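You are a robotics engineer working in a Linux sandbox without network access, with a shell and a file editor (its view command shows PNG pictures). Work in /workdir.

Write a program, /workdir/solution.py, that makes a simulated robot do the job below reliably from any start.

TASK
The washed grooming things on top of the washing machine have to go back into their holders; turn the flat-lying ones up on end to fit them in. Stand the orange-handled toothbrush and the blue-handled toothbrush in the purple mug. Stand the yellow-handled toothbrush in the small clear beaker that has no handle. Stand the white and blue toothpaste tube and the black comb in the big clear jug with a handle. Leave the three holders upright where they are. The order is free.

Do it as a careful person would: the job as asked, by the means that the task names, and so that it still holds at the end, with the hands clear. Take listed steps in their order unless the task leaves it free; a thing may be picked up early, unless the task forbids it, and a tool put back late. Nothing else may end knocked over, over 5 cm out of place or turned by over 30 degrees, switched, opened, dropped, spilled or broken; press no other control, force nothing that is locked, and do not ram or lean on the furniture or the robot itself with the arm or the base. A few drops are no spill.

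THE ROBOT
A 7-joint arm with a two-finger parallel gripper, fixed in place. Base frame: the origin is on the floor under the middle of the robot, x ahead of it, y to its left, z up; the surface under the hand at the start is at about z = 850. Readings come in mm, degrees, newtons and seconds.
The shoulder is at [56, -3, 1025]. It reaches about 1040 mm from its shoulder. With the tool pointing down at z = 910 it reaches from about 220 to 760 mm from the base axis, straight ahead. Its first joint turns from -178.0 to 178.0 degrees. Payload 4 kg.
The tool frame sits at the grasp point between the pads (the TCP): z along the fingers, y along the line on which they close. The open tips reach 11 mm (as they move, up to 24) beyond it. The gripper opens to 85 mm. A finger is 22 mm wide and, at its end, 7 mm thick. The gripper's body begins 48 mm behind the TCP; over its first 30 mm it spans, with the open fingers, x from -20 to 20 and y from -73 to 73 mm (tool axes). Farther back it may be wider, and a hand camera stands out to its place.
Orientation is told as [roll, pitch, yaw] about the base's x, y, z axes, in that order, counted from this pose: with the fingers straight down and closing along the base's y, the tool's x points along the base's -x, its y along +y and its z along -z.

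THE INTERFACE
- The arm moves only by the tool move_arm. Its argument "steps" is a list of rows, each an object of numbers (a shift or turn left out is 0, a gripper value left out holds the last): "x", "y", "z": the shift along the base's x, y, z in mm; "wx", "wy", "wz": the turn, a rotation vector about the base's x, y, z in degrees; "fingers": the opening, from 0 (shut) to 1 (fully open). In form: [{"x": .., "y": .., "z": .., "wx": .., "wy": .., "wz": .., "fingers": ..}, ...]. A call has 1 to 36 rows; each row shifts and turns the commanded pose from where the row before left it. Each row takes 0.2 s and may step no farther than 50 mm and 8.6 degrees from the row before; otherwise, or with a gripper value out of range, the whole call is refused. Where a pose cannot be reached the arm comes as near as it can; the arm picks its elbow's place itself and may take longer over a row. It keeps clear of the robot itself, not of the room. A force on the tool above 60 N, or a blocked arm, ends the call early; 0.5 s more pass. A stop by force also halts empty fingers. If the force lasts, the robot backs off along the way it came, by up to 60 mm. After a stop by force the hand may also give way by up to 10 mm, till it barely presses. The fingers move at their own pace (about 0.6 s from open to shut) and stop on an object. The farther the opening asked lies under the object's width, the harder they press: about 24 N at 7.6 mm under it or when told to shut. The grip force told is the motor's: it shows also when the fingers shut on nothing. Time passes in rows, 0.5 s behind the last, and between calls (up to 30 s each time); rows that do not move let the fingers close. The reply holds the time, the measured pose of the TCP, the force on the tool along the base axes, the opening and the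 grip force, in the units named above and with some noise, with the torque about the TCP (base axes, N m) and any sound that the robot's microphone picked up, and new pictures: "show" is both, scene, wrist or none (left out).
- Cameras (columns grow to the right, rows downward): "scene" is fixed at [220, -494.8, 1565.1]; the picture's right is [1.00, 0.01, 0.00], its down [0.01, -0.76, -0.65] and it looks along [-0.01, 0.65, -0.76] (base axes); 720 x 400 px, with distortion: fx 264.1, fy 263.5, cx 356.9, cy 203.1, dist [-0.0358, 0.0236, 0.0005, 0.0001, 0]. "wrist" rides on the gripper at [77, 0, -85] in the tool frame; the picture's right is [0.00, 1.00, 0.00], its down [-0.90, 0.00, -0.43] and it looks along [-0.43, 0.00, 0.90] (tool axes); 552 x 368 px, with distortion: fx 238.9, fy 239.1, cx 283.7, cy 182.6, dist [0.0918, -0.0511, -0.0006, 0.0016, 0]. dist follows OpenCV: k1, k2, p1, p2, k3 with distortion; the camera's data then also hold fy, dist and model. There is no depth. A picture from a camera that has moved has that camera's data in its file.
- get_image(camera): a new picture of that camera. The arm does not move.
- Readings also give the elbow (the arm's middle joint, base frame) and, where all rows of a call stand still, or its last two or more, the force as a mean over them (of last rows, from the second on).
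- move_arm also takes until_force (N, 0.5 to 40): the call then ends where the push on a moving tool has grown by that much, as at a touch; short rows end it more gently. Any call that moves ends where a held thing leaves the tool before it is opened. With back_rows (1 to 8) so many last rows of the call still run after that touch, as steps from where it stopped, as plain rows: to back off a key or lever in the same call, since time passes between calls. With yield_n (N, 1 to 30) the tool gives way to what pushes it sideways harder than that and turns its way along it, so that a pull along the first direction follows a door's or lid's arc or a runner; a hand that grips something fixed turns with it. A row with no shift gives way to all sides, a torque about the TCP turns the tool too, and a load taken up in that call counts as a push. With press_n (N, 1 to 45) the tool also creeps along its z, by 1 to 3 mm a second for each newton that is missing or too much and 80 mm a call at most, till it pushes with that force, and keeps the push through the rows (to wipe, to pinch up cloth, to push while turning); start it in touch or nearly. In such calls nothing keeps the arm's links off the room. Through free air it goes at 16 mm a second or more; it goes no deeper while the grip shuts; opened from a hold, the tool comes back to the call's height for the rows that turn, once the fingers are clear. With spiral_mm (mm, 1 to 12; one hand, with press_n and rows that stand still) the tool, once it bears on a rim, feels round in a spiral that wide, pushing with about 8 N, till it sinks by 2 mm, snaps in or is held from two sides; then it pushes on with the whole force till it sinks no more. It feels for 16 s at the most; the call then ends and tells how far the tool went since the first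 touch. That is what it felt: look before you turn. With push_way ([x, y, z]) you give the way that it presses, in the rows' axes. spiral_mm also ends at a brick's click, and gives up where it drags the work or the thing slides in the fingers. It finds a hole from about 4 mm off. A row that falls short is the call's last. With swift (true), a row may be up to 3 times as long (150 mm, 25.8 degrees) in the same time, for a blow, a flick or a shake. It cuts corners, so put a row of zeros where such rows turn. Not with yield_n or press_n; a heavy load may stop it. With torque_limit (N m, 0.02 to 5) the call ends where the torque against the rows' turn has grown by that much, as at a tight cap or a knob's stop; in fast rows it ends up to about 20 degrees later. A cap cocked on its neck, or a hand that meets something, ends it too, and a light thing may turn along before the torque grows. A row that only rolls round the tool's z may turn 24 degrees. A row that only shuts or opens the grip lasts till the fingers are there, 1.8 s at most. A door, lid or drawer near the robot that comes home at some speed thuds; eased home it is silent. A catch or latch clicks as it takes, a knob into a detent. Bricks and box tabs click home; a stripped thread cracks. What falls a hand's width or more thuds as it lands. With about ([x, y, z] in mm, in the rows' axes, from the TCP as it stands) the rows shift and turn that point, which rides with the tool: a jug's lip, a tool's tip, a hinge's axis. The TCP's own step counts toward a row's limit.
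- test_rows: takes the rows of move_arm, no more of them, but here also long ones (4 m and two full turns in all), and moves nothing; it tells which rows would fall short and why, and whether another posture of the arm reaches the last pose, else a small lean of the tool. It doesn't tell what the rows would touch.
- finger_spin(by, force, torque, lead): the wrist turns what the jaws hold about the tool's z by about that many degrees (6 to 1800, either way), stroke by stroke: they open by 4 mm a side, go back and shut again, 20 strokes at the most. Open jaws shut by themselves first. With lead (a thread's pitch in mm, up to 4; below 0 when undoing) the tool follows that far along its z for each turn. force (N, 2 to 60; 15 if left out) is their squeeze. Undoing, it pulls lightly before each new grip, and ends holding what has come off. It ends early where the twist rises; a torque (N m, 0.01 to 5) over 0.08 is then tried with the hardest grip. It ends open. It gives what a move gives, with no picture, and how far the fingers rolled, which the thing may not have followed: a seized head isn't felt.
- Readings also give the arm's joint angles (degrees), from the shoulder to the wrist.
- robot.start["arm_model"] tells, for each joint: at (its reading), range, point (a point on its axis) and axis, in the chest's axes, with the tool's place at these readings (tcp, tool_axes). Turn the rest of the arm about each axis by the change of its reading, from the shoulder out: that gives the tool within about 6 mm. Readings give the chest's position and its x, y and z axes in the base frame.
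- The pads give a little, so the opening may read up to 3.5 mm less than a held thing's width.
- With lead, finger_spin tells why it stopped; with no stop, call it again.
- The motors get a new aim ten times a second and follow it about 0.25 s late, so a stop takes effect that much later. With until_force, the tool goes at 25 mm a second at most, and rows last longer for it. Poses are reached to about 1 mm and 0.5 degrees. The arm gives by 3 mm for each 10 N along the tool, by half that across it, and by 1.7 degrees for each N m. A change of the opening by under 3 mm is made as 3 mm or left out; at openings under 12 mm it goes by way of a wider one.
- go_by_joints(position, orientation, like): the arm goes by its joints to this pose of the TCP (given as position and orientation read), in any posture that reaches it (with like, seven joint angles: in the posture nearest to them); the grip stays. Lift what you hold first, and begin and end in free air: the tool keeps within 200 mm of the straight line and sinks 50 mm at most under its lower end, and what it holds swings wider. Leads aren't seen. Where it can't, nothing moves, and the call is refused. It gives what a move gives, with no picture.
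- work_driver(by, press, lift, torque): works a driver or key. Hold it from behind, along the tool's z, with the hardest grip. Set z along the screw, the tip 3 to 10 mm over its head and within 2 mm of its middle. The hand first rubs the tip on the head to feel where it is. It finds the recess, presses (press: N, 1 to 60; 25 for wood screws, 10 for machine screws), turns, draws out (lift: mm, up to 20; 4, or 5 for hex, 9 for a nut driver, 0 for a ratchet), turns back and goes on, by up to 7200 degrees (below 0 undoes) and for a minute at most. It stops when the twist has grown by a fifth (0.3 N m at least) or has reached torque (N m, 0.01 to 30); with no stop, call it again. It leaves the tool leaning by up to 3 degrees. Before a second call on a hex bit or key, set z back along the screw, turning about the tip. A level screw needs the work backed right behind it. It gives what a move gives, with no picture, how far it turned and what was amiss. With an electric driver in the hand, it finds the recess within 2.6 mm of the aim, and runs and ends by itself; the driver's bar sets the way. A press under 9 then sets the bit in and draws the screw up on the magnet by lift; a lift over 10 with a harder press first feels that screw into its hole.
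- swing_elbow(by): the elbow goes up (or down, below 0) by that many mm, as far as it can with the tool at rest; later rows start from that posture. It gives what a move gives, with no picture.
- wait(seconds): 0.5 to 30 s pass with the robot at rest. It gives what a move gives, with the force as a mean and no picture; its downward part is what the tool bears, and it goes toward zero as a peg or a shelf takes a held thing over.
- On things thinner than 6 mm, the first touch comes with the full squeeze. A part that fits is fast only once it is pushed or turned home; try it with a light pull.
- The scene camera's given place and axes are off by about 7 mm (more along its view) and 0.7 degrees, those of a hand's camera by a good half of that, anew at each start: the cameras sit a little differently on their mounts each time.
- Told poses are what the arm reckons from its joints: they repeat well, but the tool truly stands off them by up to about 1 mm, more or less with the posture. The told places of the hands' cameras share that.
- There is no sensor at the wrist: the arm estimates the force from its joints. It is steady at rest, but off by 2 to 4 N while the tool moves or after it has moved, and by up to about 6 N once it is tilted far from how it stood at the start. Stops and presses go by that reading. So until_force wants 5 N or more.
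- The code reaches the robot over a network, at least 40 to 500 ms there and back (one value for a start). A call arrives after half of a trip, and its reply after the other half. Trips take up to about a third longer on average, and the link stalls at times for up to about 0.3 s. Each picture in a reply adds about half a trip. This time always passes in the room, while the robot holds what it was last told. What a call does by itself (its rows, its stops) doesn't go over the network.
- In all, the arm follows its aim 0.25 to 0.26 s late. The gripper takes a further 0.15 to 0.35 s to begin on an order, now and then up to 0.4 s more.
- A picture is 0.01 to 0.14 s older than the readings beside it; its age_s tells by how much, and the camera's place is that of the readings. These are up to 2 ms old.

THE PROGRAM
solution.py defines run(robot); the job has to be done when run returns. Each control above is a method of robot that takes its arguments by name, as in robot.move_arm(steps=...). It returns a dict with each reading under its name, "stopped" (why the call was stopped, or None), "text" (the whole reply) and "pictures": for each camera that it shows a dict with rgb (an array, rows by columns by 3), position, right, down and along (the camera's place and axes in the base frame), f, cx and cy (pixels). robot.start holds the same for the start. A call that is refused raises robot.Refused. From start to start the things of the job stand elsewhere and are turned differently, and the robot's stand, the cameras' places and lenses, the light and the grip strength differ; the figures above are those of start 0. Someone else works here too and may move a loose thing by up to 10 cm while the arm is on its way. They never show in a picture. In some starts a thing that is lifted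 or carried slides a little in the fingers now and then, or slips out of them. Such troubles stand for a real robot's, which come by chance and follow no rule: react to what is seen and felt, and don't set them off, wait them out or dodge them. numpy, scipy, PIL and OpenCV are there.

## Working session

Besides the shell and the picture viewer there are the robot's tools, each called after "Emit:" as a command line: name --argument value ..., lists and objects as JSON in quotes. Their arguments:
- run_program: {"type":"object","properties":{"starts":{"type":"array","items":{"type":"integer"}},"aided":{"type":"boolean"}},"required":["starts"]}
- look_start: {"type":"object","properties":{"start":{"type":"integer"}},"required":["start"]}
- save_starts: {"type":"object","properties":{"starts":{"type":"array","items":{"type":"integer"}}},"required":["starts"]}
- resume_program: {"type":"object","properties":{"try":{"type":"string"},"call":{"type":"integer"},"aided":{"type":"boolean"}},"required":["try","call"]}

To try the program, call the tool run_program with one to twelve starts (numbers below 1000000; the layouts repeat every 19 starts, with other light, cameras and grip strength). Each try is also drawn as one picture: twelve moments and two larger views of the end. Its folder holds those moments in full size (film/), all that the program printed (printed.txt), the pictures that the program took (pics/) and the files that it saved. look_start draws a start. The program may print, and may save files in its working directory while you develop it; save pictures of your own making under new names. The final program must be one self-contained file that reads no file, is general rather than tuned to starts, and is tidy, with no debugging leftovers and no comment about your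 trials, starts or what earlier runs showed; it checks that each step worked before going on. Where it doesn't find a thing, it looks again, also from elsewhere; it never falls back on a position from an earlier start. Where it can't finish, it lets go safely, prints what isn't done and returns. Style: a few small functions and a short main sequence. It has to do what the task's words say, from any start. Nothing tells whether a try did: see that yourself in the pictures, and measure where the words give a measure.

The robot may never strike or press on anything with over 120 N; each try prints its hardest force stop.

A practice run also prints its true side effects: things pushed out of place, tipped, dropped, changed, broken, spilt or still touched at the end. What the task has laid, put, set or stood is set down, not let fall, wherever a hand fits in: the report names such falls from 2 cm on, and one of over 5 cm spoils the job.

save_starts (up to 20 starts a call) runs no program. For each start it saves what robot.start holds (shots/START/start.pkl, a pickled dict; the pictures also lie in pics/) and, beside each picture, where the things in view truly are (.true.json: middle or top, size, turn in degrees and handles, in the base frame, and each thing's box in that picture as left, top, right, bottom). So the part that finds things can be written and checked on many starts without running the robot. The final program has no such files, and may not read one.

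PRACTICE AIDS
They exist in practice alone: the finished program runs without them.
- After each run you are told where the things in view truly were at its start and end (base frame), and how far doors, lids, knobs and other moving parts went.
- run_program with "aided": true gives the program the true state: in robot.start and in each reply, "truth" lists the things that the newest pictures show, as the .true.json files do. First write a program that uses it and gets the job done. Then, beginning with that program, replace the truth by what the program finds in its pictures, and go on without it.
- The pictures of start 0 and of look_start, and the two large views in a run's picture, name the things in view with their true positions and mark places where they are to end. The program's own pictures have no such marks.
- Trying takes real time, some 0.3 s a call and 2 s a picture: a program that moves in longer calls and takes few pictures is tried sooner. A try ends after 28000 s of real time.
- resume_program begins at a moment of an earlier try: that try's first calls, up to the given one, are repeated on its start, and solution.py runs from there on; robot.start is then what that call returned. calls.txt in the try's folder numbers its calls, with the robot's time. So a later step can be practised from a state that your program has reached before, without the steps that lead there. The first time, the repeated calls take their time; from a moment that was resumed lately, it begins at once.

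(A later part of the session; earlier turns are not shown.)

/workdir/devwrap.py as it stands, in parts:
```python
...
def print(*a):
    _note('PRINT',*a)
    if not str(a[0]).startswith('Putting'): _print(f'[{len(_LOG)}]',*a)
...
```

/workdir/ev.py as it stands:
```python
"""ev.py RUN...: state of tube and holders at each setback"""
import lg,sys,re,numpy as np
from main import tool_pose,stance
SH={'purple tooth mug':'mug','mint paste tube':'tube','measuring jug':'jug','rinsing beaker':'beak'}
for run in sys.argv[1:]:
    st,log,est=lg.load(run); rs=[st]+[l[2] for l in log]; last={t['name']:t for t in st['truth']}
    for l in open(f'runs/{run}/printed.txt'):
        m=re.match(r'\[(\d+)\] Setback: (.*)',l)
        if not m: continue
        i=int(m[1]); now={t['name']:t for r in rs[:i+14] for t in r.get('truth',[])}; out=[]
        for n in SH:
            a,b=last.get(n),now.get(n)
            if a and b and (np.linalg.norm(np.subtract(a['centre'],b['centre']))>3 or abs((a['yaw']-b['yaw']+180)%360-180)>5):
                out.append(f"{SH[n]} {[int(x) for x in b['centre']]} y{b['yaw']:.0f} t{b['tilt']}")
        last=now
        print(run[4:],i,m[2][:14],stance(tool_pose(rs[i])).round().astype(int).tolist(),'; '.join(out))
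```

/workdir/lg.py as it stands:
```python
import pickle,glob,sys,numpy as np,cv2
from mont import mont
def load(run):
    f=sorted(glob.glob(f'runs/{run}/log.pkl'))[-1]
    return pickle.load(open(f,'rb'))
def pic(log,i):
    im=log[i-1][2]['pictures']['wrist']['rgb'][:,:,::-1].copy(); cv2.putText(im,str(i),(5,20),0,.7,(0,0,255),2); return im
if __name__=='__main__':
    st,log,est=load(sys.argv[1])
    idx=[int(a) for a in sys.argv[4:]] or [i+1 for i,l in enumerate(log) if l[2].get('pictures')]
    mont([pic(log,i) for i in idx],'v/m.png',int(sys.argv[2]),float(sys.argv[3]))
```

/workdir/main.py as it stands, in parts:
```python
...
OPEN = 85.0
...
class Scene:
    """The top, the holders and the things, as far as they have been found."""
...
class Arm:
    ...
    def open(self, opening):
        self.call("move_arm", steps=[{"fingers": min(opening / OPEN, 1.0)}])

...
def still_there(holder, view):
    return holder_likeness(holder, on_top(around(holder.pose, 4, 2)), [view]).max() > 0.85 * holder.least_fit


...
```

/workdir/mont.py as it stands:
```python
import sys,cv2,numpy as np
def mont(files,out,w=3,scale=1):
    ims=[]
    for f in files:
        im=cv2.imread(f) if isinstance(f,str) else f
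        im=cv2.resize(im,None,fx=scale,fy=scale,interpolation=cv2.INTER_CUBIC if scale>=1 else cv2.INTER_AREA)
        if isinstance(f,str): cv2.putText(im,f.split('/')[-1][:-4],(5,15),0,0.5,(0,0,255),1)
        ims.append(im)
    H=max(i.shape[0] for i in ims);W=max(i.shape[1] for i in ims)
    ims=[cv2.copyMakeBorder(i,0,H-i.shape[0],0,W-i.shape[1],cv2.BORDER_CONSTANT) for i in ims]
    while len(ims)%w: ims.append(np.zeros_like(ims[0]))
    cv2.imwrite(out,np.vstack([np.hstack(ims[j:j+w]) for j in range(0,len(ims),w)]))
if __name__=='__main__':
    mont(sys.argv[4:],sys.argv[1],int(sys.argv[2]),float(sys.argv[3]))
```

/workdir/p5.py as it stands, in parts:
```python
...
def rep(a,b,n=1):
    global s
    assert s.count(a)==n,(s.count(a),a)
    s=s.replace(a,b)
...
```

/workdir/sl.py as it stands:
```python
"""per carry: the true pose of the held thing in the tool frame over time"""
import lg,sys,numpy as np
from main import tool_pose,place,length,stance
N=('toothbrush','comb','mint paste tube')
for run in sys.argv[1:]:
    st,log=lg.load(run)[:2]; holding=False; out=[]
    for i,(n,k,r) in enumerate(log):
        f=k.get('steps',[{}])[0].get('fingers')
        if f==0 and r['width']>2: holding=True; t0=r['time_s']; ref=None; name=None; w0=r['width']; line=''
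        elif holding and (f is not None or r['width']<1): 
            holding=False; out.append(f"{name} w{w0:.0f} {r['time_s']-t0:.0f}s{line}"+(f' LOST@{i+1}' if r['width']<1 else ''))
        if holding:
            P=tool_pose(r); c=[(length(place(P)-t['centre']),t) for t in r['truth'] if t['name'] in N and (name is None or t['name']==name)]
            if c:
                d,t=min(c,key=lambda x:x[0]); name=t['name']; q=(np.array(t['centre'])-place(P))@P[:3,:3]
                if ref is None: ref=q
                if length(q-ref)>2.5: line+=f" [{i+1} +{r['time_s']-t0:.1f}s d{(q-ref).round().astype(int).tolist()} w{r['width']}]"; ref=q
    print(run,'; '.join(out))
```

```bash
cd /workdir && cat >> p5.py <<'E'
rep("[view]).max() > 0.85 * holder.least_fit","[view]).max() > holder.least_fit")
open('main.py','w').write(s)
E
python3 p5.py && cat > dev_drop.py <<'E'


# ---- practice only: let go in mid-carry, to rehearse the recovery
_left = {'toothpaste tube': 2}
_rng = None
_call = Arm.call
_nth = {}
def _drop_call(self, control, **k):
    global _rng
    if _rng is None: _rng = np.random.default_rng()
    n = len(k.get('steps', []))
    if self.thing and not self.grip.makeshift and _left.get(self.thing.name, 0) and n >= 7 and 'until_force' not in k:
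        first = id(self.grip) not in _nth; _nth[id(self.grip)] = self.grip
        if not first or _rng.random() < 0.8:
            _left[self.thing.name] -= 1
            at = int(_rng.integers(0, n - 2))
            rows = [dict(r) for r in k['steps'][:at + 4]]
            rows[at]['fingers'] = min((self.opening + 14) / OPEN, 1)
            self.reply = self.robot.move_arm(steps=rows)
            self.reply = self.robot.wait(seconds=2)
            return _call(self, 'move_arm', steps=[{'fingers': 0.0}])
    return _call(self, control, **k)
Arm.call = _drop_call
_init = Scene.__init__
def _only_tube(self, top):
    _init(self, top)
    for t in self.things[1:]: t.tries = 99
Scene.__init__ = _only_tube
E
cat main.py dev_drop.py devwrap.py > solution.py && python3 -c "import solution"
```

```text
(no output)
```

Emit:
run_program --starts '[17,24,26,27,28,29]' --aided true

```text
start 17: the program ran to its end; ended at 559 s after 219 calls; force stops 0; side effects: none; picture: runs/023_start17/film.png
truly, at the start (base frame, mm): toothbrush middle [489.0, 35.0, 856.0], turned 68.0 degrees; purple tooth mug middle [577.0, 415.0, 894.0], turned -39.0 degrees; toothbrush middle [558.0, 93.0, 856.0], turned 68.0 degrees; mint paste tube middle [379.0, 551.0, 929.0], turned -130.0 degrees; measuring jug middle [670.0, 187.0, 913.0], turned -177.0 degrees; comb middle [443.0, 283.0, 852.0], turned 122.0 degrees; toothbrush middle [356.0, 224.0, 856.0], turned 68.0 degrees; rinsing beaker middle [290.0, 499.0, 893.0], turned 74.0 degrees; mouthwash bottle cap middle [636.0, -169.0, 1051.0], turned -45.0 degrees; mouthwash bottle middle [636.0, -169.0, 974.0], turned -45.0 degrees; cold cream jar lid middle [721.0, -99.0, 939.0], turned -35.0 degrees
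truly, at the end (base frame, mm): toothbrush middle [489.0, 35.0, 856.0], turned 68.0 degrees; purple tooth mug middle [577.0, 415.0, 894.0], turned -39.0 degrees; toothbrush middle [593.0, 101.0, 856.0], turned 39.0 degrees; mint paste tube middle [646.0, 194.0, 933.0], turned 163.0 degrees; measuring jug middle [671.0, 188.0, 913.0], turned -177.0 degrees; comb middle [443.0, 283.0, 852.0], turned 122.0 degrees; toothbrush middle [356.0, 224.0, 856.0], turned 68.0 degrees; rinsing beaker middle [290.0, 499.0, 893.0], turned 74.0 degrees; hair wax jar lid middle [509.0, 509.0, 883.0], turned -45.0 degrees
truly, parts that move: washing machine start button slides from 0 (shut) to 3 (open) mm: -0 at the start, -0 to -0 on the way, -0 at the end; washer tap lever turns from 0 (shut) to 90 (open) degrees: 90 at the start, 90 to 90 on the way, 90 at the end; hand soap bottle pump slides from 0 (shut) to 13 (open) mm: -0 at the start, -0 to -0 on the way, -0 at the end; washing machine soap drawer slides from 0 (shut) to 160 (open) mm: 0 at the start, 0 to 0 on the way, 0 at the end; washing machine programme dial turns from 0 (shut) to 300 (open) degrees: 0 at the start, 0 to 0 on the way, 0 at the end; ultrasonic cleaner lid turns from 0 (shut) to 100 (open) degrees: -0 at the start, -0 to -0 on the way, -0 at the end
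[56] Setback: it slipped out of the fingers.
[102] Setback: it slipped out of the fingers.
[219] Not done: the comb is not standing in the jug.
[219] Not done: the blue toothbrush is not standing in the mug.
[219] Not done: the orange toothbrush is not standing in the mug.
[219] Not done: the yellow toothbrush is not standing in the beaker.

start 24: the program ran to its end; ended at 1233 s after 463 calls; force stops 0; side effects: mint paste broken; picture: runs/023_start24/film.png
truly, at the start (base frame, mm): toothbrush middle [454.0, 71.0, 856.0], turned 68.0 degrees; purple tooth mug middle [363.0, 339.0, 894.0], turned 144.0 degrees; toothbrush middle [523.0, 129.0, 856.0], turned 68.0 degrees; mint paste tube middle [553.0, 521.0, 929.0], turned 60.0 degrees; measuring jug middle [618.0, 349.0, 913.0], turned 148.0 degrees; comb middle [318.0, 495.0, 852.0], turned 121.0 degrees; toothbrush middle [321.0, 260.0, 856.0], turned 68.0 degrees; rinsing beaker middle [218.0, 463.0, 893.0], turned 52.0 degrees; mouthwash bottle cap middle [601.0, -134.0, 1051.0], turned -45.0 degrees; mouthwash bottle middle [601.0, -134.0, 974.0], turned -45.0 degrees; cold cream jar lid middle [686.0, -63.0, 939.0], turned -35.0 degrees; cold cream jar middle [686.0, -63.0, 916.0], turned -35.0 degrees
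truly, at the end (base frame, mm): toothbrush middle [454.0, 71.0, 856.0], turned 68.0 degrees; purple tooth mug middle [363.0, 339.0, 894.0], turned 144.0 degrees; toothbrush middle [523.0, 129.0, 856.0], turned 68.0 degrees; mint paste tube middle [454.0, 497.0, 862.0], turned 49.0 degrees; measuring jug middle [618.0, 349.0, 913.0], turned 148.0 degrees; comb middle [318.0, 495.0, 852.0], turned 121.0 degrees; toothbrush middle [321.0, 260.0, 856.0], turned 68.0 degrees; rinsing beaker middle [218.0, 463.0, 893.0], turned 52.0 degrees; hair wax jar lid middle [473.0, 555.0, 883.0], turned -45.0 degrees
truly, parts that move: washing machine programme dial turns from 0 (shut) to 300 (open) degrees: 0 at the start, 0 to 0 on the way, 0 at the end; washer tap lever turns from 0 (shut) to 90 (open) degrees: 90 at the start, 90 to 90 on the way, 90 at the end; washing machine soap drawer slides from 0 (shut) to 160 (open) mm: 0 at the start, 0 to 0 on the way, 0 at the end; hand soap bottle pump slides from 0 (shut) to 13 (open) mm: -0 at the start, -0 to -0 on the way, -0 at the end
[48] Setback: it slid in the fingers.
[96] Setback: it slipped out of the fingers.
[140] Setback: it slipped out of the fingers.
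[219] Setback: the fingers met something.
[283] Setback: it does not stay in one place.
[327] Setback: it does not stay in one place.
[369] Setback: the fingers met something.
[433] Setback: the fingers met something.
[463] Not done: the toothpaste tube is not standing in the jug.
[463] Not done: the comb is not standing in the jug.
[463] Not done: the blue toothbrush is not standing in the mug.
[463] Not done: the orange toothbrush is not standing in the mug.
[463] Not done: the yellow toothbrush is not standing in the beaker.

start 26: the program ran to its end; ended at 747 s after 271 calls; force stops 0; side effects: none; picture: runs/023_start26/film.png
truly, at the start (base frame, mm): toothbrush middle [454.0, 71.0, 856.0], turned 67.0 degrees; purple tooth mug middle [561.0, 438.0, 894.0], turned 157.0 degrees; toothbrush middle [523.0, 128.0, 856.0], turned 67.0 degrees; mint paste tube middle [220.0, 450.0, 929.0], turned -121.0 degrees; measuring jug middle [617.0, 278.0, 913.0], turned -106.0 degrees; comb middle [384.0, 502.0, 852.0], turned -53.0 degrees; toothbrush middle [321.0, 260.0, 856.0], turned 67.0 degrees; rinsing beaker middle [474.0, 347.0, 893.0], turned 157.0 degrees; washing machine soap drawer middle [164.0, 369.0, 747.0], slid to 0.0 (shut 0.0, open 160.0)
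truly, at the end (base frame, mm): toothbrush middle [454.0, 71.0, 856.0], turned 67.0 degrees; purple tooth mug middle [563.0, 441.0, 894.0], turned 158.0 degrees; toothbrush middle [523.0, 128.0, 856.0], turned 67.0 degrees; mint paste tube middle [548.0, 328.0, 862.0], turned 4.0 degrees; measuring jug middle [618.0, 278.0, 913.0], turned -105.0 degrees; comb middle [384.0, 502.0, 852.0], turned -53.0 degrees; toothbrush middle [321.0, 260.0, 856.0], turned 67.0 degrees; rinsing beaker middle [452.0, 365.0, 893.0], turned 152.0 degrees; hair wax jar lid middle [474.0, 544.0, 883.0], turned -45.0 degrees
truly, parts that move: washing machine soap drawer slides from 0 (shut) to 160 (open) mm: 0 at the start, 0 to 0 on the way, 0 at the end; washer tap lever turns from 0 (shut) to 90 (open) degrees: 90 at the start, 90 to 90 on the way, 90 at the end; hand soap bottle pump slides from 0 (shut) to 13 (open) mm: -0 at the start, -0 to -0 on the way, -0 at the end; ultrasonic cleaner lid turns from 0 (shut) to 100 (open) degrees: -0 at the start, -0 to -0 on the way, -0 at the end; washing machine programme dial turns from 0 (shut) to 300 (open) degrees: 0 at the start, 0 to 0 on the way, 0 at the end
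[52] Setback: it slipped out of the fingers.
[79] Setback: there is no room for the hand at it.
[106] Setback: there is no room for the hand at it.
[133] Setback: there is no room for the hand at it.
[160] Setback: there is no room for the hand at it.
[187] Setback: there is no room for the hand at it.
[214] Setback: there is no room for the hand at it.
[241] Setback: there is no room for the hand at it.
[271] Not done: the toothpaste tube is not standing in the jug.
[271] Not done: the comb is not standing in the jug.
[271] Not done: the blue toothbrush is not standing in the mug.
[271] Not done: the orange toothbrush is not standing in the mug.
[271] Not done: the yellow toothbrush is not standing in the beaker.

start 27: the program ran to its end; ended at 620 s after 232 calls; force stops 0; side effects: none; picture: runs/023_start27/film.png
truly, at the start (base frame, mm): toothbrush middle [454.0, 71.0, 856.0], turned 68.0 degrees; purple tooth mug middle [478.0, 434.0, 894.0], turned -143.0 degrees; toothbrush middle [523.0, 129.0, 856.0], turned 68.0 degrees; mint paste tube middle [565.0, 533.0, 929.0], turned -177.0 degrees; measuring jug middle [601.0, 366.0, 913.0], turned -109.0 degrees; comb middle [400.0, 346.0, 852.0], turned 137.0 degrees; toothbrush middle [321.0, 260.0, 856.0], turned 68.0 degrees; rinsing beaker middle [285.0, 505.0, 893.0], turned 39.0 degrees; washing machine programme dial middle [222.0, 166.0, 760.0], turned to 0.0 degrees (shut 0.0, open 300.0); hair wax jar lid middle [474.0, 545.0, 883.0], turned -45.0 degrees
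truly, at the end (base frame, mm): toothbrush middle [454.0, 71.0, 856.0], turned 68.0 degrees; purple tooth mug middle [470.0, 448.0, 894.0], turned -139.0 degrees; toothbrush middle [496.0, 98.0, 856.0], turned 39.0 degrees; mint paste tube middle [599.0, 353.0, 933.0], turned -19.0 degrees; measuring jug middle [602.0, 366.0, 913.0], turned -109.0 degrees; comb middle [400.0, 346.0, 852.0], turned 137.0 degrees; toothbrush middle [321.0, 260.0, 856.0], turned 68.0 degrees; rinsing beaker middle [285.0, 505.0, 893.0], turned 39.0 degrees; hair wax jar lid middle [474.0, 545.0, 883.0], turned -45.0 degrees
truly, parts that move: washing machine programme dial turns from 0 (shut) to 300 (open) degrees: 0 at the start, 0 to 0 on the way, 0 at the end; washing machine soap drawer slides from 0 (shut) to 160 (open) mm: 0 at the start, 0 to 0 on the way, 0 at the end; washer tap lever turns from 0 (shut) to 90 (open) degrees: 90 at the start, 90 to 90 on the way, 90 at the end; hand soap bottle pump slides from 0 (shut) to 13 (open) mm: -0 at the start, -0 to -0 on the way, -0 at the end; ultrasonic cleaner lid turns from 0 (shut) to 100 (open) degrees: -0 at the start, -0 to -0 on the way, -0 at the end
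[46] Setback: it slipped out of the fingers.
[129] Setback: it slipped out of the fingers.
[232] Not done: the comb is not standing in the jug.
[232] Not done: the blue toothbrush is not standing in the mug.
[232] Not done: the orange toothbrush is not standing in the mug.
[232] Not done: the yellow toothbrush is not standing in the beaker.

start 28: the program ran to its end; ended at 1858 s after 605 calls; force stops 0; side effects: blue toothbrush on the floor; picture: runs/023_start28/film.png
truly, at the start (base frame, mm): toothbrush middle [418.0, 106.0, 856.0], turned 68.0 degrees; purple tooth mug middle [565.0, 538.0, 894.0], turned 43.0 degrees; toothbrush middle [487.0, 164.0, 856.0], turned 68.0 degrees; mint paste tube middle [286.0, 490.0, 929.0], turned -162.0 degrees; measuring jug middle [586.0, 344.0, 913.0], turned 112.0 degrees; comb middle [422.0, 379.0, 852.0], turned -151.0 degrees; toothbrush middle [286.0, 295.0, 856.0], turned 68.0 degrees; rinsing beaker middle [132.0, 438.0, 893.0], turned 2.0 degrees; washing machine soap drawer middle [128.0, 405.0, 747.0], slid to 0.0 (shut 0.0, open 160.0)
truly, at the end (base frame, mm): toothbrush middle [418.0, 106.0, 856.0], turned 68.0 degrees; purple tooth mug middle [565.0, 538.0, 894.0], turned 43.0 degrees; mint paste tube middle [586.0, 358.0, 933.0], turned -91.0 degrees; measuring jug middle [586.0, 344.0, 913.0], turned 112.0 degrees; comb middle [472.0, 332.0, 852.0], turned -99.0 degrees; toothbrush middle [286.0, 295.0, 856.0], turned 68.0 degrees; rinsing beaker middle [127.0, 433.0, 893.0], turned 7.0 degrees; hair wax jar lid middle [438.0, 580.0, 883.0], turned -45.0 degrees
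truly, parts that move: washing machine soap drawer slides from 0 (shut) to 160 (open) mm: 0 at the start, 0 to 0 on the way, 0 at the end; washer tap lever turns from 0 (shut) to 90 (open) degrees: 90 at the start, 90 to 90 on the way, 90 at the end; washing machine programme dial turns from 0 (shut) to 300 (open) degrees: 0 at the start, 0 to 0 on the way, 0 at the end; hand soap bottle pump slides from 0 (shut) to 13 (open) mm: -0 at the start, -0 to -0 on the way, -0 at the end; ultrasonic cleaner lid turns from 0 (shut) to 100 (open) degrees: -0 at the start, -0 to -0 on the way, -0 at the end; basin tap lever turns from 0 (shut) to 28 (open) degrees: -0 at the start, -0 to -0 on the way, -0 at the end; ultrasonic cleaner start button slides from 0 (shut) to 3 (open) mm: -0 at the start, -0 to -0 on the way, -0 at the end
[50] Setback: it slipped out of the fingers.
[93] Setback: it slipped out of the fingers.
[151] Setback: it slipped out of the fingers.
[214] Setback: it slipped out of the fingers.
[334] Setback: no good grip can be had on it.
[409] Setback: it slipped out of the fingers.
[485] Setback: the arm did not get where it should.
[605] Not done: the comb is not standing in the jug.
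[605] Not done: the blue toothbrush is not standing in the mug.
[605] Not done: the orange toothbrush is not standing in the mug.
[605] Not done: the yellow toothbrush is not standing in the beaker.

start 29: the program ran to its end; ended at 587 s after 221 calls; force stops 0; side effects: none; picture: runs/023_start29/film.png
truly, at the start (base frame, mm): toothbrush middle [454.0, 71.0, 856.0], turned 68.0 degrees; purple tooth mug middle [467.0, 410.0, 894.0], turned 49.0 degrees; toothbrush middle [523.0, 129.0, 856.0], turned 68.0 degrees; mint paste tube middle [607.0, 464.0, 929.0], turned -171.0 degrees; measuring jug middle [590.0, 242.0, 913.0], turned 54.0 degrees; comb middle [396.0, 268.0, 852.0], turned -32.0 degrees; toothbrush middle [321.0, 260.0, 856.0], turned 68.0 degrees; rinsing beaker middle [223.0, 413.0, 893.0], turned 96.0 degrees
truly, at the end (base frame, mm): toothbrush middle [454.0, 71.0, 856.0], turned 68.0 degrees; purple tooth mug middle [467.0, 410.0, 894.0], turned 49.0 degrees; toothbrush middle [522.0, 125.0, 856.0], turned 73.0 degrees; mint paste tube middle [634.0, 284.0, 933.0], turned 140.0 degrees; measuring jug middle [612.0, 260.0, 913.0], turned 47.0 degrees; comb middle [396.0, 268.0, 852.0], turned -32.0 degrees; toothbrush middle [321.0, 260.0, 856.0], turned 68.0 degrees; rinsing beaker middle [223.0, 413.0, 893.0], turned 96.0 degrees; hair wax jar lid middle [474.0, 545.0, 883.0], turned -45.0 degrees
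truly, parts that move: washing machine soap drawer slides from 0 (shut) to 160 (open) mm: 0 at the start, 0 to 0 on the way, 0 at the end; washer tap lever turns from 0 (shut) to 90 (open) degrees: 90 at the start, 90 to 90 on the way, 90 at the end; washing machine programme dial turns from 0 (shut) to 300 (open) degrees: 0 at the start, 0 to 0 on the way, 0 at the end; hand soap bottle pump slides from 0 (shut) to 13 (open) mm: -0 at the start, -0 to -0 on the way, -0 at the end; ultrasonic cleaner lid turns from 0 (shut) to 100 (open) degrees: -0 at the start, -0 to -0 on the way, -0 at the end
[46] Setback: it slipped out of the fingers.
[90] Setback: it slipped out of the fingers.
[221] Not done: the comb is not standing in the jug.
[221] Not done: the blue toothbrush is not standing in the mug.
[221] Not done: the orange toothbrush is not standing in the mug.
[221] Not done: the yellow toothbrush is not standing in the beaker.
```

```bash
cd /workdir && python3 ev.py 023_start{17,24,26,27,28,29}; python3 sl.py 023_start{17,24,26,27,28,29}
```

```text
start17 56 it slipped out [485, 70, 1049, -294, -55] tube [474, 150, 929] y176 t0
start17 102 it slipped out [554, 117, 1107, -299, -52] tube [557, 218, 862] y144 t95
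start24 48 it slid in the [540, 526, 1025, -20, -65] 
start24 96 it slipped out [524, 444, 1085, -15, -58] tube [491, 479, 929] y36 t0
start24 140 it slipped out [477, 284, 1046, -270, -52] tube [403, 458, 862] y23 t95
start24 219 the fingers me [449, 498, 899, -220, 30] tube [457, 494, 862] y49 t95
start24 283 it does not st [480, 473, 1004, -222, 45] tube [455, 497, 862] y48 t95
start24 327 it does not st [464, 487, 1005, -220, 45] 
start24 369 the fingers me [461, 490, 881, -221, 45] 
start24 433 the fingers me [462, 490, 881, -220, 45] 
start26 52 it slipped out [588, 235, 1143, -294, -49] mug [563, 441, 894] y158 t0; tube [548, 328, 862] y4 t96; beak [452, 365, 893] y152 t0
start26 79 there is no ro [324, 366, 1118, -51, -25] 
start26 106 there is no ro [326, 366, 1119, -51, -25] 
start26 133 there is no ro [326, 367, 1118, -51, -25] 
start26 160 there is no ro [325, 366, 1119, -51, -25] 
start26 187 there is no ro [325, 366, 1118, -51, -25] 
start26 214 there is no ro [326, 367, 1118, -51, -25] 
start26 241 there is no ro [324, 366, 1118, -51, -25] 
start27 46 it slipped out [497, 295, 1092, -278, -52] mug [470, 448, 894] y-139 t0; tube [561, 455, 862] y-19 t95
start27 129 it slipped out [565, 334, 1134, -9, -50] tube [529, 166, 863] y-2 t93
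start28 50 it slipped out [330, 414, 1039, -258, -48] tube [269, 602, 862] y-149 t95
start28 93 it slipped out [294, 475, 876, -240, -15] tube [403, 300, 862] y26 t95
start28 151 it slipped out [391, 317, 1033, -242, 39] tube [342, 407, 862] y44 t95
start28 214 it slipped out [332, 406, 1042, -229, 32] tube [194, 448, 862] y49 t95; beak [127, 433, 893] y7 t0
start28 334 no good grip c [361, 381, 910, -260, 15] tube [363, 368, 862] y13 t95
start28 409 it slipped out [414, 301, 1139, -271, -50] tube [274, 478, 862] y47 t95
start28 485 the arm did no [348, 374, 1030, -252, -45] tube [345, 384, 929] y-75 t0
start29 46 it slipped out [564, 361, 1042, -275, -48] tube [588, 455, 929] y-160 t0
start29 90 it slipped out [458, 123, 1050, -287, -55] tube [491, 182, 872] y129 t103; jug [612, 260, 913] y47 t0
023_start17 mint paste tube w40 13s [54 +8.2s d[20, 43, 79] w54.4] LOST@56; mint paste tube w40 12s [100 +8.2s d[101, 44, 172] w53.6] LOST@102; mint paste tube w29 17s; mint paste tube w35 15s; mint paste tube w39 18s
023_start24 mint paste tube w36 7s; mint paste tube w35 13s [94 +8.7s d[106, 24, 14] w49.5] LOST@96; mint paste tube w36 10s [138 +5.9s d[-1, 76, 203] w49.2] LOST@140; mint paste tube w26 14s; mint paste tube w28 12s; mint paste tube w27 13s; mint paste tube w27 13s
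023_start26 mint paste tube w39 16s [50 +11.6s d[127, 85, 167] w53.2] [51 +14.3s d[2, -12, 21] w53.2] LOST@52
023_start27 mint paste tube w39 11s [44 +6.7s d[40, -46, 218] w52.4] [45 +9.5s d[2, 5, 6] w52.4] LOST@46; mint paste tube w38 16s; mint paste tube w35 16s; mint paste tube w39 16s [127 +10.8s d[178, -172, 119] w53.0] LOST@129; mint paste tube w33 15s; mint paste tube w39 18s
023_start28 mint paste tube w40 6s; mint paste tube w36 11s LOST@93; mint paste tube w35 7s LOST@151; mint paste tube w35 7s LOST@214; mint paste tube w30 21s; mint paste tube w34 19s; mint paste tube w34 20s; mint paste tube w34 19s; mint paste tube w34 23s; mint paste tube w39 11s [407 +6.3s d[60, 143, 265] w53.2] LOST@409; mint paste tube w35 23s; mint paste tube w40 8s [484 +2.0s d[28, -1, 28] w30.8] [485 +3.4s d[0, 2, 2] w1.5]; mint paste tube w39 20s
023_start29 mint paste tube w41 9s [44 +4.9s d[-18, -17, 99] w54.8] LOST@46; mint paste tube w41 11s [88 +6.8s d[69, -13, 109] w54.8] LOST@90; mint paste tube w31 19s; mint paste tube w36 15s; mint paste tube w41 20s
```

```bash
cd /workdir && python3 tr.py 023_start24 42 50 | cut -c1-170; echo ...; python3 tr.py 023_start24 165 222 est | cut -c1-170
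```

```text
42 mv 3 t 116.2 [ 539.7 523.2 1034.7 -20.1 -65.2] F [1.1, 2.3, -1.7] w 78.5 
43 loose tube <[550.1 521.8 850. ] z-az 0 lean 0 x-az 150> 0.44 
43 plan_grip tube hand [539.9 525.5 985.1 -20.2 -65. ] held [117.8 0. 66.9] open 78 
44 mv 1 t 119.0 [ 540.3 525.9 1029.5 -20.2 -65.1] F [-0.7, 1.6, -2.1] w 78.5 
45 mv 12 t 122.2 [540.4 526.1 985.3 -20.2 -65.1] F [-0.6, 1.0, -1.4] w 77.9 
46 mv 1 t 124.7 [539.8 526.2 986.3 -20. -64.7] F [-1.4, 2.9, 0.1] w 35.6 
47 mv 5 t 126.5 [ 539.8 525.8 1025.1 -20. -65. ] F [0.9, 2.1, -5.1] w 35.6 
47     TRUE tube [554, 520, 968] y60 t1
48 held tube <[105.7 0.9 112.8] z-az -180 lean 134 x-az 0> 0.49 
48 PRINT Setback: it slid in the fingers.
49 mv 11 t 130.8 [540.1 525.8 986. -20.1 -65. ] F [-0.8, 2.4, -0.5] w 35.6 
50 mv 1 t 132.1 [540. 525.8 984.9 -20.1 -65. ] F [-0.5, 2.0, -2.3] w 52.1 
...
167 holder beaker <[215.8 462.1 850. ] z-az 0 lean 0 x-az 0> 0.40 
167 loose blue <[457.8 196.6 856. ] z-az -44 lean 90 x-az -56> 0.98 
167 loose orange <[389.4 139.7 856. ] z-az -45 lean 90 x-az -56> 0.89 
167 loose yellow <[255.1 327.8 856. ] z-az -44 lean 90 x-az -45> 0.73 
167 loose comb <[356.5 426.2 852.5] z-az 121 lean 90 x-az 124> 0.59 
167 loose tube <[434.7 389.2 867.9] z-az 114 lean 95 x-az -66> 0.62 
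167 PRINT Putting the tube in the jug.
167 plan_grip tube hand [ 420.2 421.2 875.8 -245.7 30. ] held [26.5 0. 24.4] open 64 
172 loose tube <[432.7 389. 867.9] z-az 114 lean 95 x-az -66> 0.68 
172 plan_grip tube hand [ 418.1 421. 875.8 -245.6 30. ] held [26.5 0. 24.4] open 64 
174 loose tube <[434.9 385.2 867.9] z-az 115 lean 95 x-az -65> 0.60 
174 plan_grip tube hand [ 420.2 417.1 875.8 -245.4 30. ] held [26.5 0. 24.4] open 64 
177 mv 12 t 481.1 [ 421. 417.9 871. -245.2 30. ] F [-1.2, 1.1, 1.3] w 64.0 stopped in row 12 as was asked; the commanded pose now lies on the row's line, as far along as 
178 wait 0 t 482.3 [ 421. 417.9 871. -245.3 30. ] F [-1.1, 1.2, 0.9] w 64.0 
180 plan_aside tube <[514.2 446.4 867.9] z-az 140 lean 95 x-az -40> 
181     TRUE tube [402, 458, 877] y23 t95
182     TRUE tube [454, 498, 913] y48 t95
183 mv 14 t 496.4 [ 487. 469.2 875.9 -219.9 29.9] F [-1.7, 1.3, 1.1] w 26.1 stopped in row 14 as was asked; the commanded pose now lies on the row's line, as far along as
183     TRUE tube [454, 498, 862] y48 t95
184 wait 0 t 497.6 [ 487. 469.2 875.9 -219.9 29.9] F [-1.6, 1.3, 0.8] w 26.1 
186 plan_grip tube hand [ 449.1 501. 875.8 -220. 30. ] held [69.6 0. 49.3] open 64 
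190 loose tube <[512.7 447.7 867.9] z-az 141 lean 95 x-az -39> 0.58 
190 plan_grip tube hand [ 446.8 501.4 875.8 -219.2 30. ] held [69.6 0. 49.3] open 64 
192 loose tube <[509.9 447.4 867.9] z-az 139 lean 95 x-az -41> 0.71 
192 plan_grip tube hand [ 464.4 486.6 875.8 -220.8 30. ] held [48. 0. 36.9] open 64 
192 plan_grip tube hand [ 464.4 486.6 875.8 -220.8 30. ] held [48. 0. 36.9] open 64 
196 loose tube <[510.1 448.3 867.9] z-az 140 lean 95 x-az -40> 0.65 
196 plan_grip tube hand [ 464.3 487. 875.8 -220.2 30. ] held [48. 0. 36.9] open 64 
198 loose tube <[508.8 448.9 867.9] z-az 140 lean 95 x-az -40> 0.73 
198 plan_grip tube hand [ 463.1 487.7 875.8 -220.3 30. ] held [48. 0. 36.9] open 64 
201 mv 13 t 526.5 [ 463.7 488.2 874.9 -220.4 29.7] F [-0.1, 1.0, 0.7] w 64.0 stopped in row 12 as was asked; the commanded pose now lies on the row's line, as far along a
201     TRUE wax [472, 551, 867] y-45 t0
202 wait 0 t 527.8 [ 463.8 488.3 875.2 -220.4 29.9] F [-0.9, 0.5, 0.4] w 64.0 
204 plan_aside tube <[514.2 446.4 867.9] z-az 140 lean 95 x-az -40> 
205     TRUE tube [453, 498, 877] y48 t95
206     TRUE tube [457, 494, 910] y49 t95
207 mv 15 t 539.9 [ 468.3 484.9 879.6 -219.9 30.1] F [-0.8, 0.7, 0.2] w 28.4 stopped in row 15 as was asked; the commanded pose now lies on the row's line, as far along a
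207     TRUE tube [457, 494, 862] y49 t95
208 wait 0 t 541.1 [ 468.3 484.9 879.6 -219.9 30.1] F [-0.7, 0.9, -0.2] w 28.4 
210 plan_grip tube hand [ 449.1 501. 875.8 -220. 30. ] held [69.6 0. 49.3] open 64 
214 loose tube <[515.4 445.4 867.9] z-az 141 lean 95 x-az -39> 0.57 
214 plan_grip tube hand [ 449.4 498.8 875.8 -219. 30. ] held [69.6 0. 49.3] open 64 
216 loose tube <[513.9 443.6 867.9] z-az 140 lean 95 x-az -40> 0.72 
216 plan_grip tube hand [ 449.2 498.7 875.8 -220.4 30. ] held [69.6 0. 49.3] open 64 
218 mv 8 t 557.2 [ 448.8 498.6 898.9 -220.5 30.1] F [-0.3, 1.8, -0.3] w 64.0 stopped in row 8 as was asked; the commanded pose now lies on the row's line, as far along as
218     TRUE wax [472, 553, 867] y-46 t0
219 wait 0 t 558.5 [ 448.9 498.5 899.1 -220.4 30.1] F [-0.2, 1.9, -0.6] w 64.0 
219 PRINT Setback: the fingers met something.
```

```bash
cd /workdir && python3 - <<'E'
import lg,glob
for run in ['021_start24','023_start24','023_start17','023_start26','023_start27','023_start28','023_start29','022_start16','022_start13']:
    st,log,est=lg.load(run); out=[]
    for i,(n,k,r) in enumerate(log):
        if k.get('steps',[{}])[0].get('fingers')==0 and r['width']>2: out.append(f"{i+1}:w{r['width']:.0f}/F{r['finger_force']:.0f}")
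        if r.get('sound'): out.append(f"{i+1}:{r['sound']}")
    print(run,*out)
st,log,est=lg.load('023_start24')
seen=set()
for i,(n,k,r) in enumerate(log):
    for t in r.get('truth',[]):
        if 'paste' in t['name']:
            key=(t['name'],tuple(sorted(t)),tuple(t.get('size',[])))
            if key not in seen: seen.add(key); print(i+1,t)
print(log[45][2]['text'][:900])
E
```

```text
021_start24 46:w36/F34 90:w34/F43 134:w34/F41 179:w33/F45 209:w6/F43 239:w6/F43 269:w6/F43
023_start24 46:w36/F39 89:w35/F41 135:w36/F41 180:w26/F45 204:w28/F44 259:w27/F43 417:w27/F43
023_start17 51:w40/F33 95:w40/F34 142:w29/F31 160:w35/F34 173:w39/F33
023_start26 45:w39/F32
023_start27 41:w39/F39 86:w38/F40 104:w35/F39 122:w39/F39 168:w33/F40 186:w39/F38
023_start28 45:w40/F31 90:w36/F32 149:w35/F33 212:w35/F32 270:w30/F33 289:w34/F32 308:w34/F31 327:w34/F33 390:w34/F33 404:w39/F29 465:w35/F33 483:w40/F26 543:w39/F31
023_start29 41:w41/F18 85:w41/F16 144:w31/F17 162:w36/F19 175:w41/F18
022_start16 45:w40/F26 74:w33/F28 102:w6/F27 130:w6/F26 158:w6/F26
022_start13 40:w40/F30 69:w33/F33 98:w6/F31 126:w6/F31 154:w6/F31
1 {'name': 'mint paste tube', 'centre': [553.0, 521.0, 929.0], 'size': [48.0, 35.0, 158.0], 'yaw': 60.0, 'tilt': 0, 'foot_top_z': [850.0, 1008.0]}
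time_s: 124.7
position: [539.8, 526.2, 986.3]
orientation: [0.5, -64.7, -20.5]
ft_force: [-1.4, 2.9, 0.1]
mean force: [-1.07, 2.56, -1.09]
ft_torque: [-0.32, -0.36, -0.4]
width: 35.6
finger_force: 39.3
joint angles: [66.7, 61.0, -10.9, 50.6, 74.5, 86.0, 68.6]
elbow: [209.9, 335.0, 1229.9]
joints allow a turn about the tool's z of: [250.0, -100.0]
chest position: [0.0, -0.0, 1024.8]
chest axes: [[1.0, 0.0, 0.0001], [0.0, 1.0, 0.0], [-0.0001, 0.0, 1.0]]
```

View /workdir/runs/023_start24/film.png

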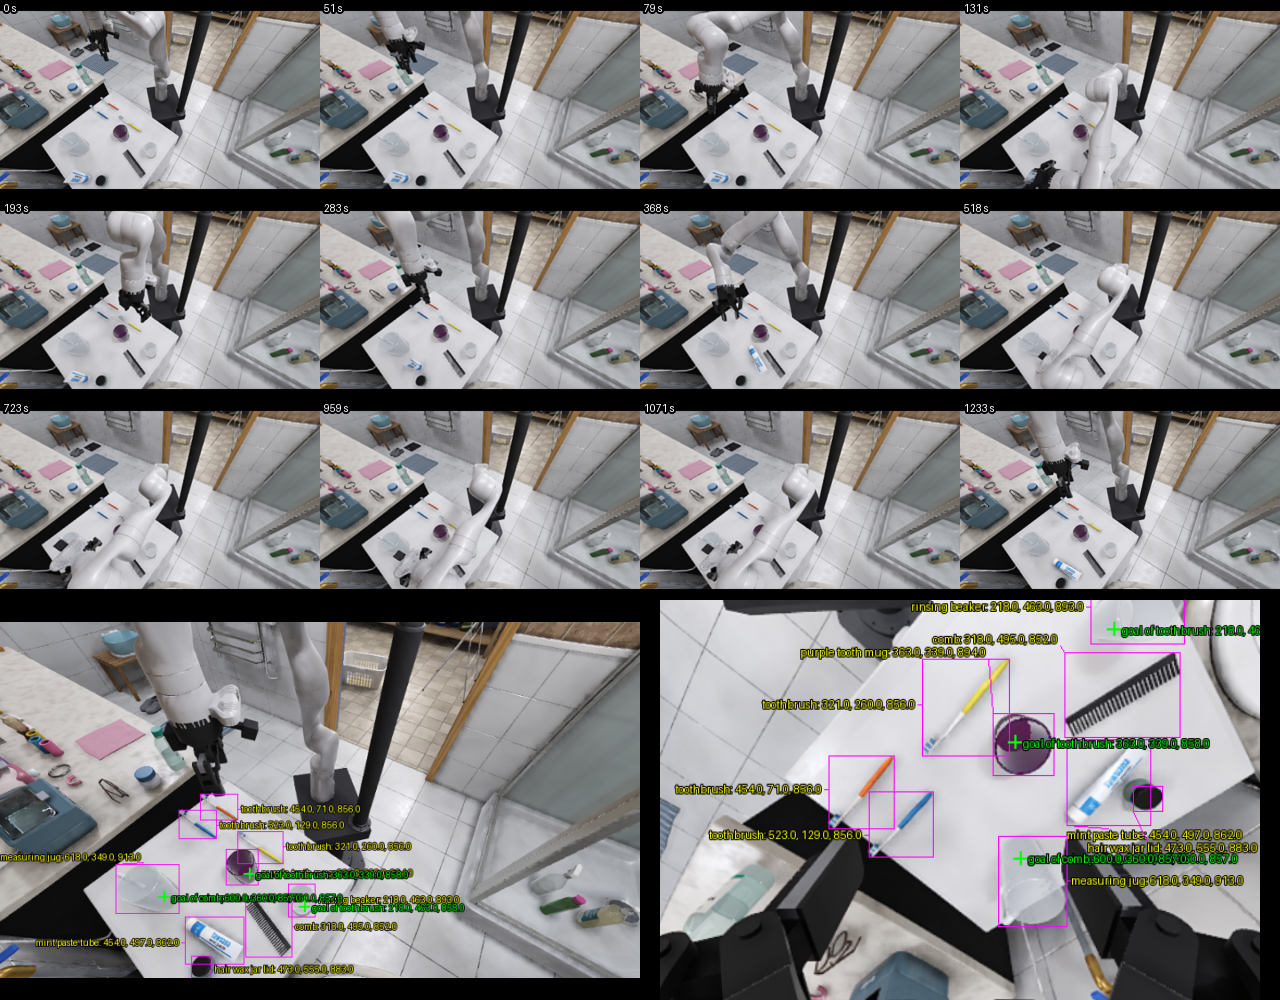

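```bash
cd /workdir && python3 tr.py 023_start28 76 93 | grep -v "loose\|wait" | cut -c1-150; echo ...; python3 tr.py 023_start28 143 151 | grep -v "loose\|wait"| cut -c1-150; echo ...;  python3 tr.py 023_start28 255 334 est | grep -v "loose\|wait\|holder\|mv" | cut -c1-120
```

```text
76 mv 14 t 220.2 [ 19.6 367.8 1118.3 -16.3 -25.2] F [0.3, -1.1, 2.2] w 85.2 
77 holder beaker <[135.1 440.1 850. ] z-az 0 lean 0 x-az 0> 0.31 
77 PRINT Putting the tube in the jug.
77 plan_grip tube hand [ 263.9 611.2 875.4 -238.4 -15. ] held [ 87.1 0. -15.6] open 64 
78 mv 26 t 242.2 [ 141.5 489.9 1065.5 -127.6 -0. ] F [0.3, -1.3, 1.1] w 85.2 
79 mv 26 t 248.3 [ 264.2 611.8 1011.8 -238.2 -15. ] F [-1.1, -0.7, -0.1] w 85.2 
80 mv 1 t 249.8 [ 263.9 611.6 1011.6 -238.2 -15. ] F [-0.4, -1.3, 0.6] w 64.5 
81 mv 1 t 250.8 [ 263.9 610.2 1005.8 -238.2 -15.1] F [-0.1, -0.2, 0.1] w 64.5 
82 plan_grip tube hand [ 262. 612. 875.4 -237.7 -15. ] held [ 87.1 0. -15.6] open 64 
83 mv 4 t 255.0 [ 261.7 612.7 925.3 -237.7 -14.9] F [-0.2, -1.9, 0.2] w 64.5 
84 plan_grip tube hand [ 260.5 614.6 875.4 -237.8 -15. ] held [ 87.1 0. -15.6] open 64 
85 mv 1 t 258.3 [ 260.8 614.5 920.8 -237.7 -14.9] F [-0.3, 0.3, 1.6] w 64.5 
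86 mv 8 t 260.8 [ 260.8 614.2 889.1 -238.2 -14.9] F [0.2, 0.8, 0.9] w 64.5 
87 mv 12 t 264.3 [ 261.5 615. 870.2 -237.7 -15. ] F [0.8, -1.8, 2.3] w 64.5 stopped in row 12 as was asked; the commanded pose now lies on the row's l
89 mv 1 t 266.7 [ 261.5 614.4 874.4 -237.7 -14.9] F [1.3, -1.0, -0.9] w 64.5 
90 mv 1 t 268.4 [ 261.5 614.8 875.8 -237.6 -14.9] F [0.4, 0.8, -0.3] w 36.0 
90 plan_aside tube <[337.6 398.2 867.9] z-az 120 lean 95 x-az -60> 
91 mv 4 t 272.5 [ 260.9 614.1 890.2 -237.7 -14.9] F [1.0, 0.6, -3.2] w 36.0 
91     TRUE tube [268, 602, 876] y-150 t95
92 mv 8 t 275.1 [ 293.2 474.5 927.1 -239.8 -14.9] F [-0.1, 0.6, -1.0] w 36.0 
92     TRUE tube [300, 461, 913] y-152 t95
93 mv 14 t 279.1 [ 293.7 475.3 875.7 -240.3 -15. ] F [-0.2, 0.8, 1.6] w 0.0 stopped in row 14 as was asked; the commanded pose now lies on the row's l
93 PRINT Setback: it slipped out of the fingers.
93     TRUE br [533, 96, 855] y63 t90; tube [397, 298, 862] y25 t95; comb [466, 326, 852] y-102 t0
...
143 plan_grip tube hand [ 394.7 314.7 874.6 -242.2 45. ] held [59.9 0. 69.3] open 64 
144 mv 1 t 455.0 [ 394.5 314.5 919.2 -242.2 44.9] F [3.1, -0.2, 2.1] w 64.0 
145 mv 8 t 457.5 [ 394.3 314.6 889. -242.2 44.9] F [0.0, -0.9, 1.7] w 64.0 
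146 mv 13 t 461.0 [ 394.4 315. 870.2 -242.3 44.8] F [1.6, 0.8, 2.9] w 64.0 stopped in row 13 as was asked; the commanded pose now lies on the row's li
148 mv 1 t 463.6 [ 394.3 314.5 875.3 -242.3 44.8] F [0.2, 0.0, 0.3] w 64.0 
149 mv 1 t 465.8 [ 394.3 314.8 875.7 -242.2 45.1] F [-0.6, 0.8, 3.1] w 34.8 
149 plan_aside tube <[345.2 353.4 850. ] z-az 0 lean 0 x-az 120> 
150 mv 4 t 471.1 [ 394.4 314.8 890.8 -242.3 45.1] F [-0.7, -1.8, 1.2] w 34.8 
150     TRUE tube [402, 299, 877] y26 t95
151 mv 23 t 473.1 [ 391.4 316.8 1033. -242. 38.6] F [1.4, -0.1, 0.7] w 0.0 stopped in row 7: the held thing left the tool; the commanded pose is now t
151 PRINT Setback: it slipped out of the fingers.
151     TRUE tube [344, 410, 864] y41 t93
...
257 stowed blue <[585.4 548.1 854. ] z-az -124 lean 32 x-az 73> 0.02 
257 PRINT Putting the tube in the jug.
257 plan_grip tube hand [ 229.5 412.9 875.4 -222.7 15. ] held [25.7 0. 14.6] open 64 
262 plan_grip tube hand [ 227.6 414.8 875.4 -221.6 15. ] held [25.7 0. 14.6] open 64 
264 plan_grip tube hand [ 226. 416. 875.4 -221.5 15. ] held [25.7 0. 14.6] open 64 
270 plan_aside tube <[376.3 294.1 867.9] z-az 100 lean 95 x-az -80> 
271     TRUE tube [192, 447, 876] y48 t95
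272     TRUE tube [365, 367, 1014] y9 t95
273     TRUE tube [365, 367, 936] y9 t95
274     TRUE tube [364, 367, 862] y11 t95
276     TRUE tube [368, 368, 862] y11 t96
277 plan_grip tube hand [ 362.6 371.3 875.4 -260. 15. ] held [73.8 0. 27.5] open 64 
281 plan_grip tube hand [ 368.1 372.2 875.4 -258. 15. ] held [73.8 0. 27.5] open 64 
283 plan_grip tube hand [ 368.4 372.4 875.4 -257.1 15. ] held [73.8 0. 27.5] open 64 
289 plan_aside tube <[376.3 294.1 867.9] z-az 100 lean 95 x-az -80> 
290     TRUE tube [369, 368, 877] y10 t95
291     TRUE tube [363, 365, 1015] y8 t95
292     TRUE tube [363, 366, 936] y8 t95
293     TRUE tube [363, 365, 862] y7 t95
296 plan_grip tube hand [ 362.6 371.3 875.4 -260. 15. ] held [73.8 0. 27.5] open 64 
300 plan_grip tube hand [ 362. 369. 875.4 -260. 15. ] held [73.8 0. 27.5] open 64 
302 plan_grip tube hand [ 362. 368.3 875.4 -260.1 15. ] held [73.8 0. 27.5] open 64 
308 plan_aside tube <[376.3 294.1 867.9] z-az 100 lean 95 x-az -80> 
309     TRUE tube [362, 364, 877] y8 t95
310     TRUE tube [363, 368, 1014] y8 t96
314     TRUE tube [358, 367, 862] y7 t95
315 plan_grip tube hand [ 362.6 371.3 875.4 -260. 15. ] held [73.8 0. 27.5] open 64 
319 plan_grip tube hand [ 355.3 370.1 875.4 -263.8 15. ] held [73.8 0. 27.5] open 64 
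321 plan_grip tube hand [ 355. 369.9 875.4 -265.2 15. ] held [73.8 0. 27.5] open 64 
327 plan_aside tube <[376.3 294.1 867.9] z-az 100 lean 95 x-az -80> 
327     TRUE tube [356, 367, 862] y8 t95
328     TRUE tube [356, 366, 877] y8 t95
330     TRUE tube [364, 368, 933] y13 t96
334 PRINT Setback: no good grip can be had on it.
```

```bash
cd /workdir && cat > solution.py <<'E'
def run(robot):
    out=[]
    for w in [52,48,45,42,39,36,33]:
        r=robot.move_arm(steps=[{"fingers":w/85}]); f=r['finger_force']
        r=robot.wait(seconds=0.5)
        out.append(f"{w}:{r['width']:.1f}/{f:.0f},{r['finger_force']:.0f}")
        if r['finger_force']>30: break
    print(*out)
    robot.move_arm(steps=[{"fingers":0.8}])
    robot.move_arm(steps=[{"z":30}]*5)
    r=robot.move_arm(steps=[{"fingers":0}]); print([robot.wait(seconds=0.5)['finger_force'] for _ in range(4)])
E
```

```text
(no output)
```

Emit:
resume_program --try "runs/023_start24" --call 45

```text
start 24: the program ran to its end; ended at 151 s after 21 calls; force stops 0; side effects: none; picture: runs/024_start24/film.png
truly, at the start (base frame, mm): toothbrush middle [454.0, 71.0, 856.0], turned 68.0 degrees; purple tooth mug middle [363.0, 339.0, 894.0], turned 144.0 degrees; toothbrush middle [523.0, 129.0, 856.0], turned 68.0 degrees; mint paste tube middle [553.0, 521.0, 929.0], turned 60.0 degrees; measuring jug middle [618.0, 349.0, 913.0], turned 148.0 degrees; comb middle [318.0, 495.0, 852.0], turned 121.0 degrees; toothbrush middle [321.0, 260.0, 856.0], turned 68.0 degrees; rinsing beaker middle [218.0, 463.0, 893.0], turned 52.0 degrees; mouthwash bottle cap middle [601.0, -134.0, 1051.0], turned -45.0 degrees; mouthwash bottle middle [601.0, -134.0, 974.0], turned -45.0 degrees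; cold cream jar lid middle [686.0, -63.0, 939.0], turned -35.0 degrees; cold cream jar middle [686.0, -63.0, 916.0], turned -35.0 degrees
truly, at the end (base frame, mm): toothbrush middle [454.0, 71.0, 856.0], turned 68.0 degrees; purple tooth mug middle [363.0, 339.0, 894.0], turned 144.0 degrees; toothbrush middle [523.0, 129.0, 856.0], turned 68.0 degrees; mint paste tube middle [554.0, 521.0, 929.0], turned 60.0 degrees; measuring jug middle [618.0, 349.0, 913.0], turned 148.0 degrees; comb middle [318.0, 495.0, 852.0], turned 121.0 degrees; toothbrush middle [321.0, 260.0, 856.0], turned 68.0 degrees; rinsing beaker middle [218.0, 463.0, 893.0], turned 52.0 degrees; washer tap lever middle [799.0, 489.0, 1010.0], turned to 90.0 degrees (shut 0.0, open 90.0); washing machine plug middle [938.0, 430.0, 1200.0], turned -45.0 degrees
truly, parts that move: washing machine soap drawer slides from 0 (shut) to 160 (open) mm: 0 at the start, 0 to 0 on the way, 0 at the end; washing machine programme dial turns from 0 (shut) to 300 (open) degrees: 0 at the start, 0 to 0 on the way, 0 at the end; washer tap lever turns from 0 (shut) to 90 (open) degrees: 90 at the start, 90 to 90 on the way, 90 at the end
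52:52.5/0,0 48:48.5/0,0 45:45.2/0,0 42:43.6/7,4 39:41.2/14,11 36:39.9/20,20 33:38.0/27,27
[32.2, 31.9, 32.8, 32.2]
```

Emit:
resume_program --try "runs/023_start29" --call 40

```text
start 29: the program ran to its end; ended at 132 s after 21 calls; force stops 0; side effects: none; picture: runs/025_start29/film.png
truly, at the start (base frame, mm): toothbrush middle [454.0, 71.0, 856.0], turned 68.0 degrees; purple tooth mug middle [467.0, 410.0, 894.0], turned 49.0 degrees; toothbrush middle [523.0, 129.0, 856.0], turned 68.0 degrees; mint paste tube middle [607.0, 464.0, 929.0], turned -171.0 degrees; measuring jug middle [590.0, 242.0, 913.0], turned 54.0 degrees; comb middle [396.0, 268.0, 852.0], turned -32.0 degrees; toothbrush middle [321.0, 260.0, 856.0], turned 68.0 degrees; rinsing beaker middle [223.0, 413.0, 893.0], turned 96.0 degrees
truly, at the end (base frame, mm): toothbrush middle [454.0, 71.0, 856.0], turned 68.0 degrees; purple tooth mug middle [467.0, 410.0, 894.0], turned 49.0 degrees; toothbrush middle [523.0, 129.0, 856.0], turned 68.0 degrees; mint paste tube middle [607.0, 464.0, 929.0], turned -171.0 degrees; measuring jug middle [590.0, 242.0, 913.0], turned 54.0 degrees; comb middle [396.0, 268.0, 852.0], turned -32.0 degrees; toothbrush middle [321.0, 260.0, 856.0], turned 68.0 degrees; rinsing beaker middle [223.0, 413.0, 893.0], turned 96.0 degrees; washer tap lever middle [799.0, 489.0, 1010.0], turned to 90.0 degrees (shut 0.0, open 90.0); hair wax jar lid middle [474.0, 545.0, 883.0], turned -45.0 degrees; hair wax jar middle [474.0, 545.0, 867.0], turned -45.0 degrees; washing machine plug middle [938.0, 430.0, 1200.0], turned -45.0 degrees; washing machine cord middle [902.0, 396.0, 875.0]
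truly, parts that move: washing machine soap drawer slides from 0 (shut) to 160 (open) mm: 0 at the start, 0 to 0 on the way, 0 at the end; washer tap lever turns from 0 (shut) to 90 (open) degrees: 90 at the start, 90 to 90 on the way, 90 at the end; washing machine programme dial turns from 0 (shut) to 300 (open) degrees: 0 at the start, 0 to 0 on the way, 0 at the end; hand soap bottle pump slides from 0 (shut) to 13 (open) mm: -0 at the start, -0 to -0 on the way, -0 at the end
52:52.0/0,0 48:48.4/0,0 45:45.6/1,1 42:44.0/4,4 39:43.2/8,7 36:42.0/11,11 33:40.8/17,17
[16.4, 15.9, 16.0, 16.3]
```

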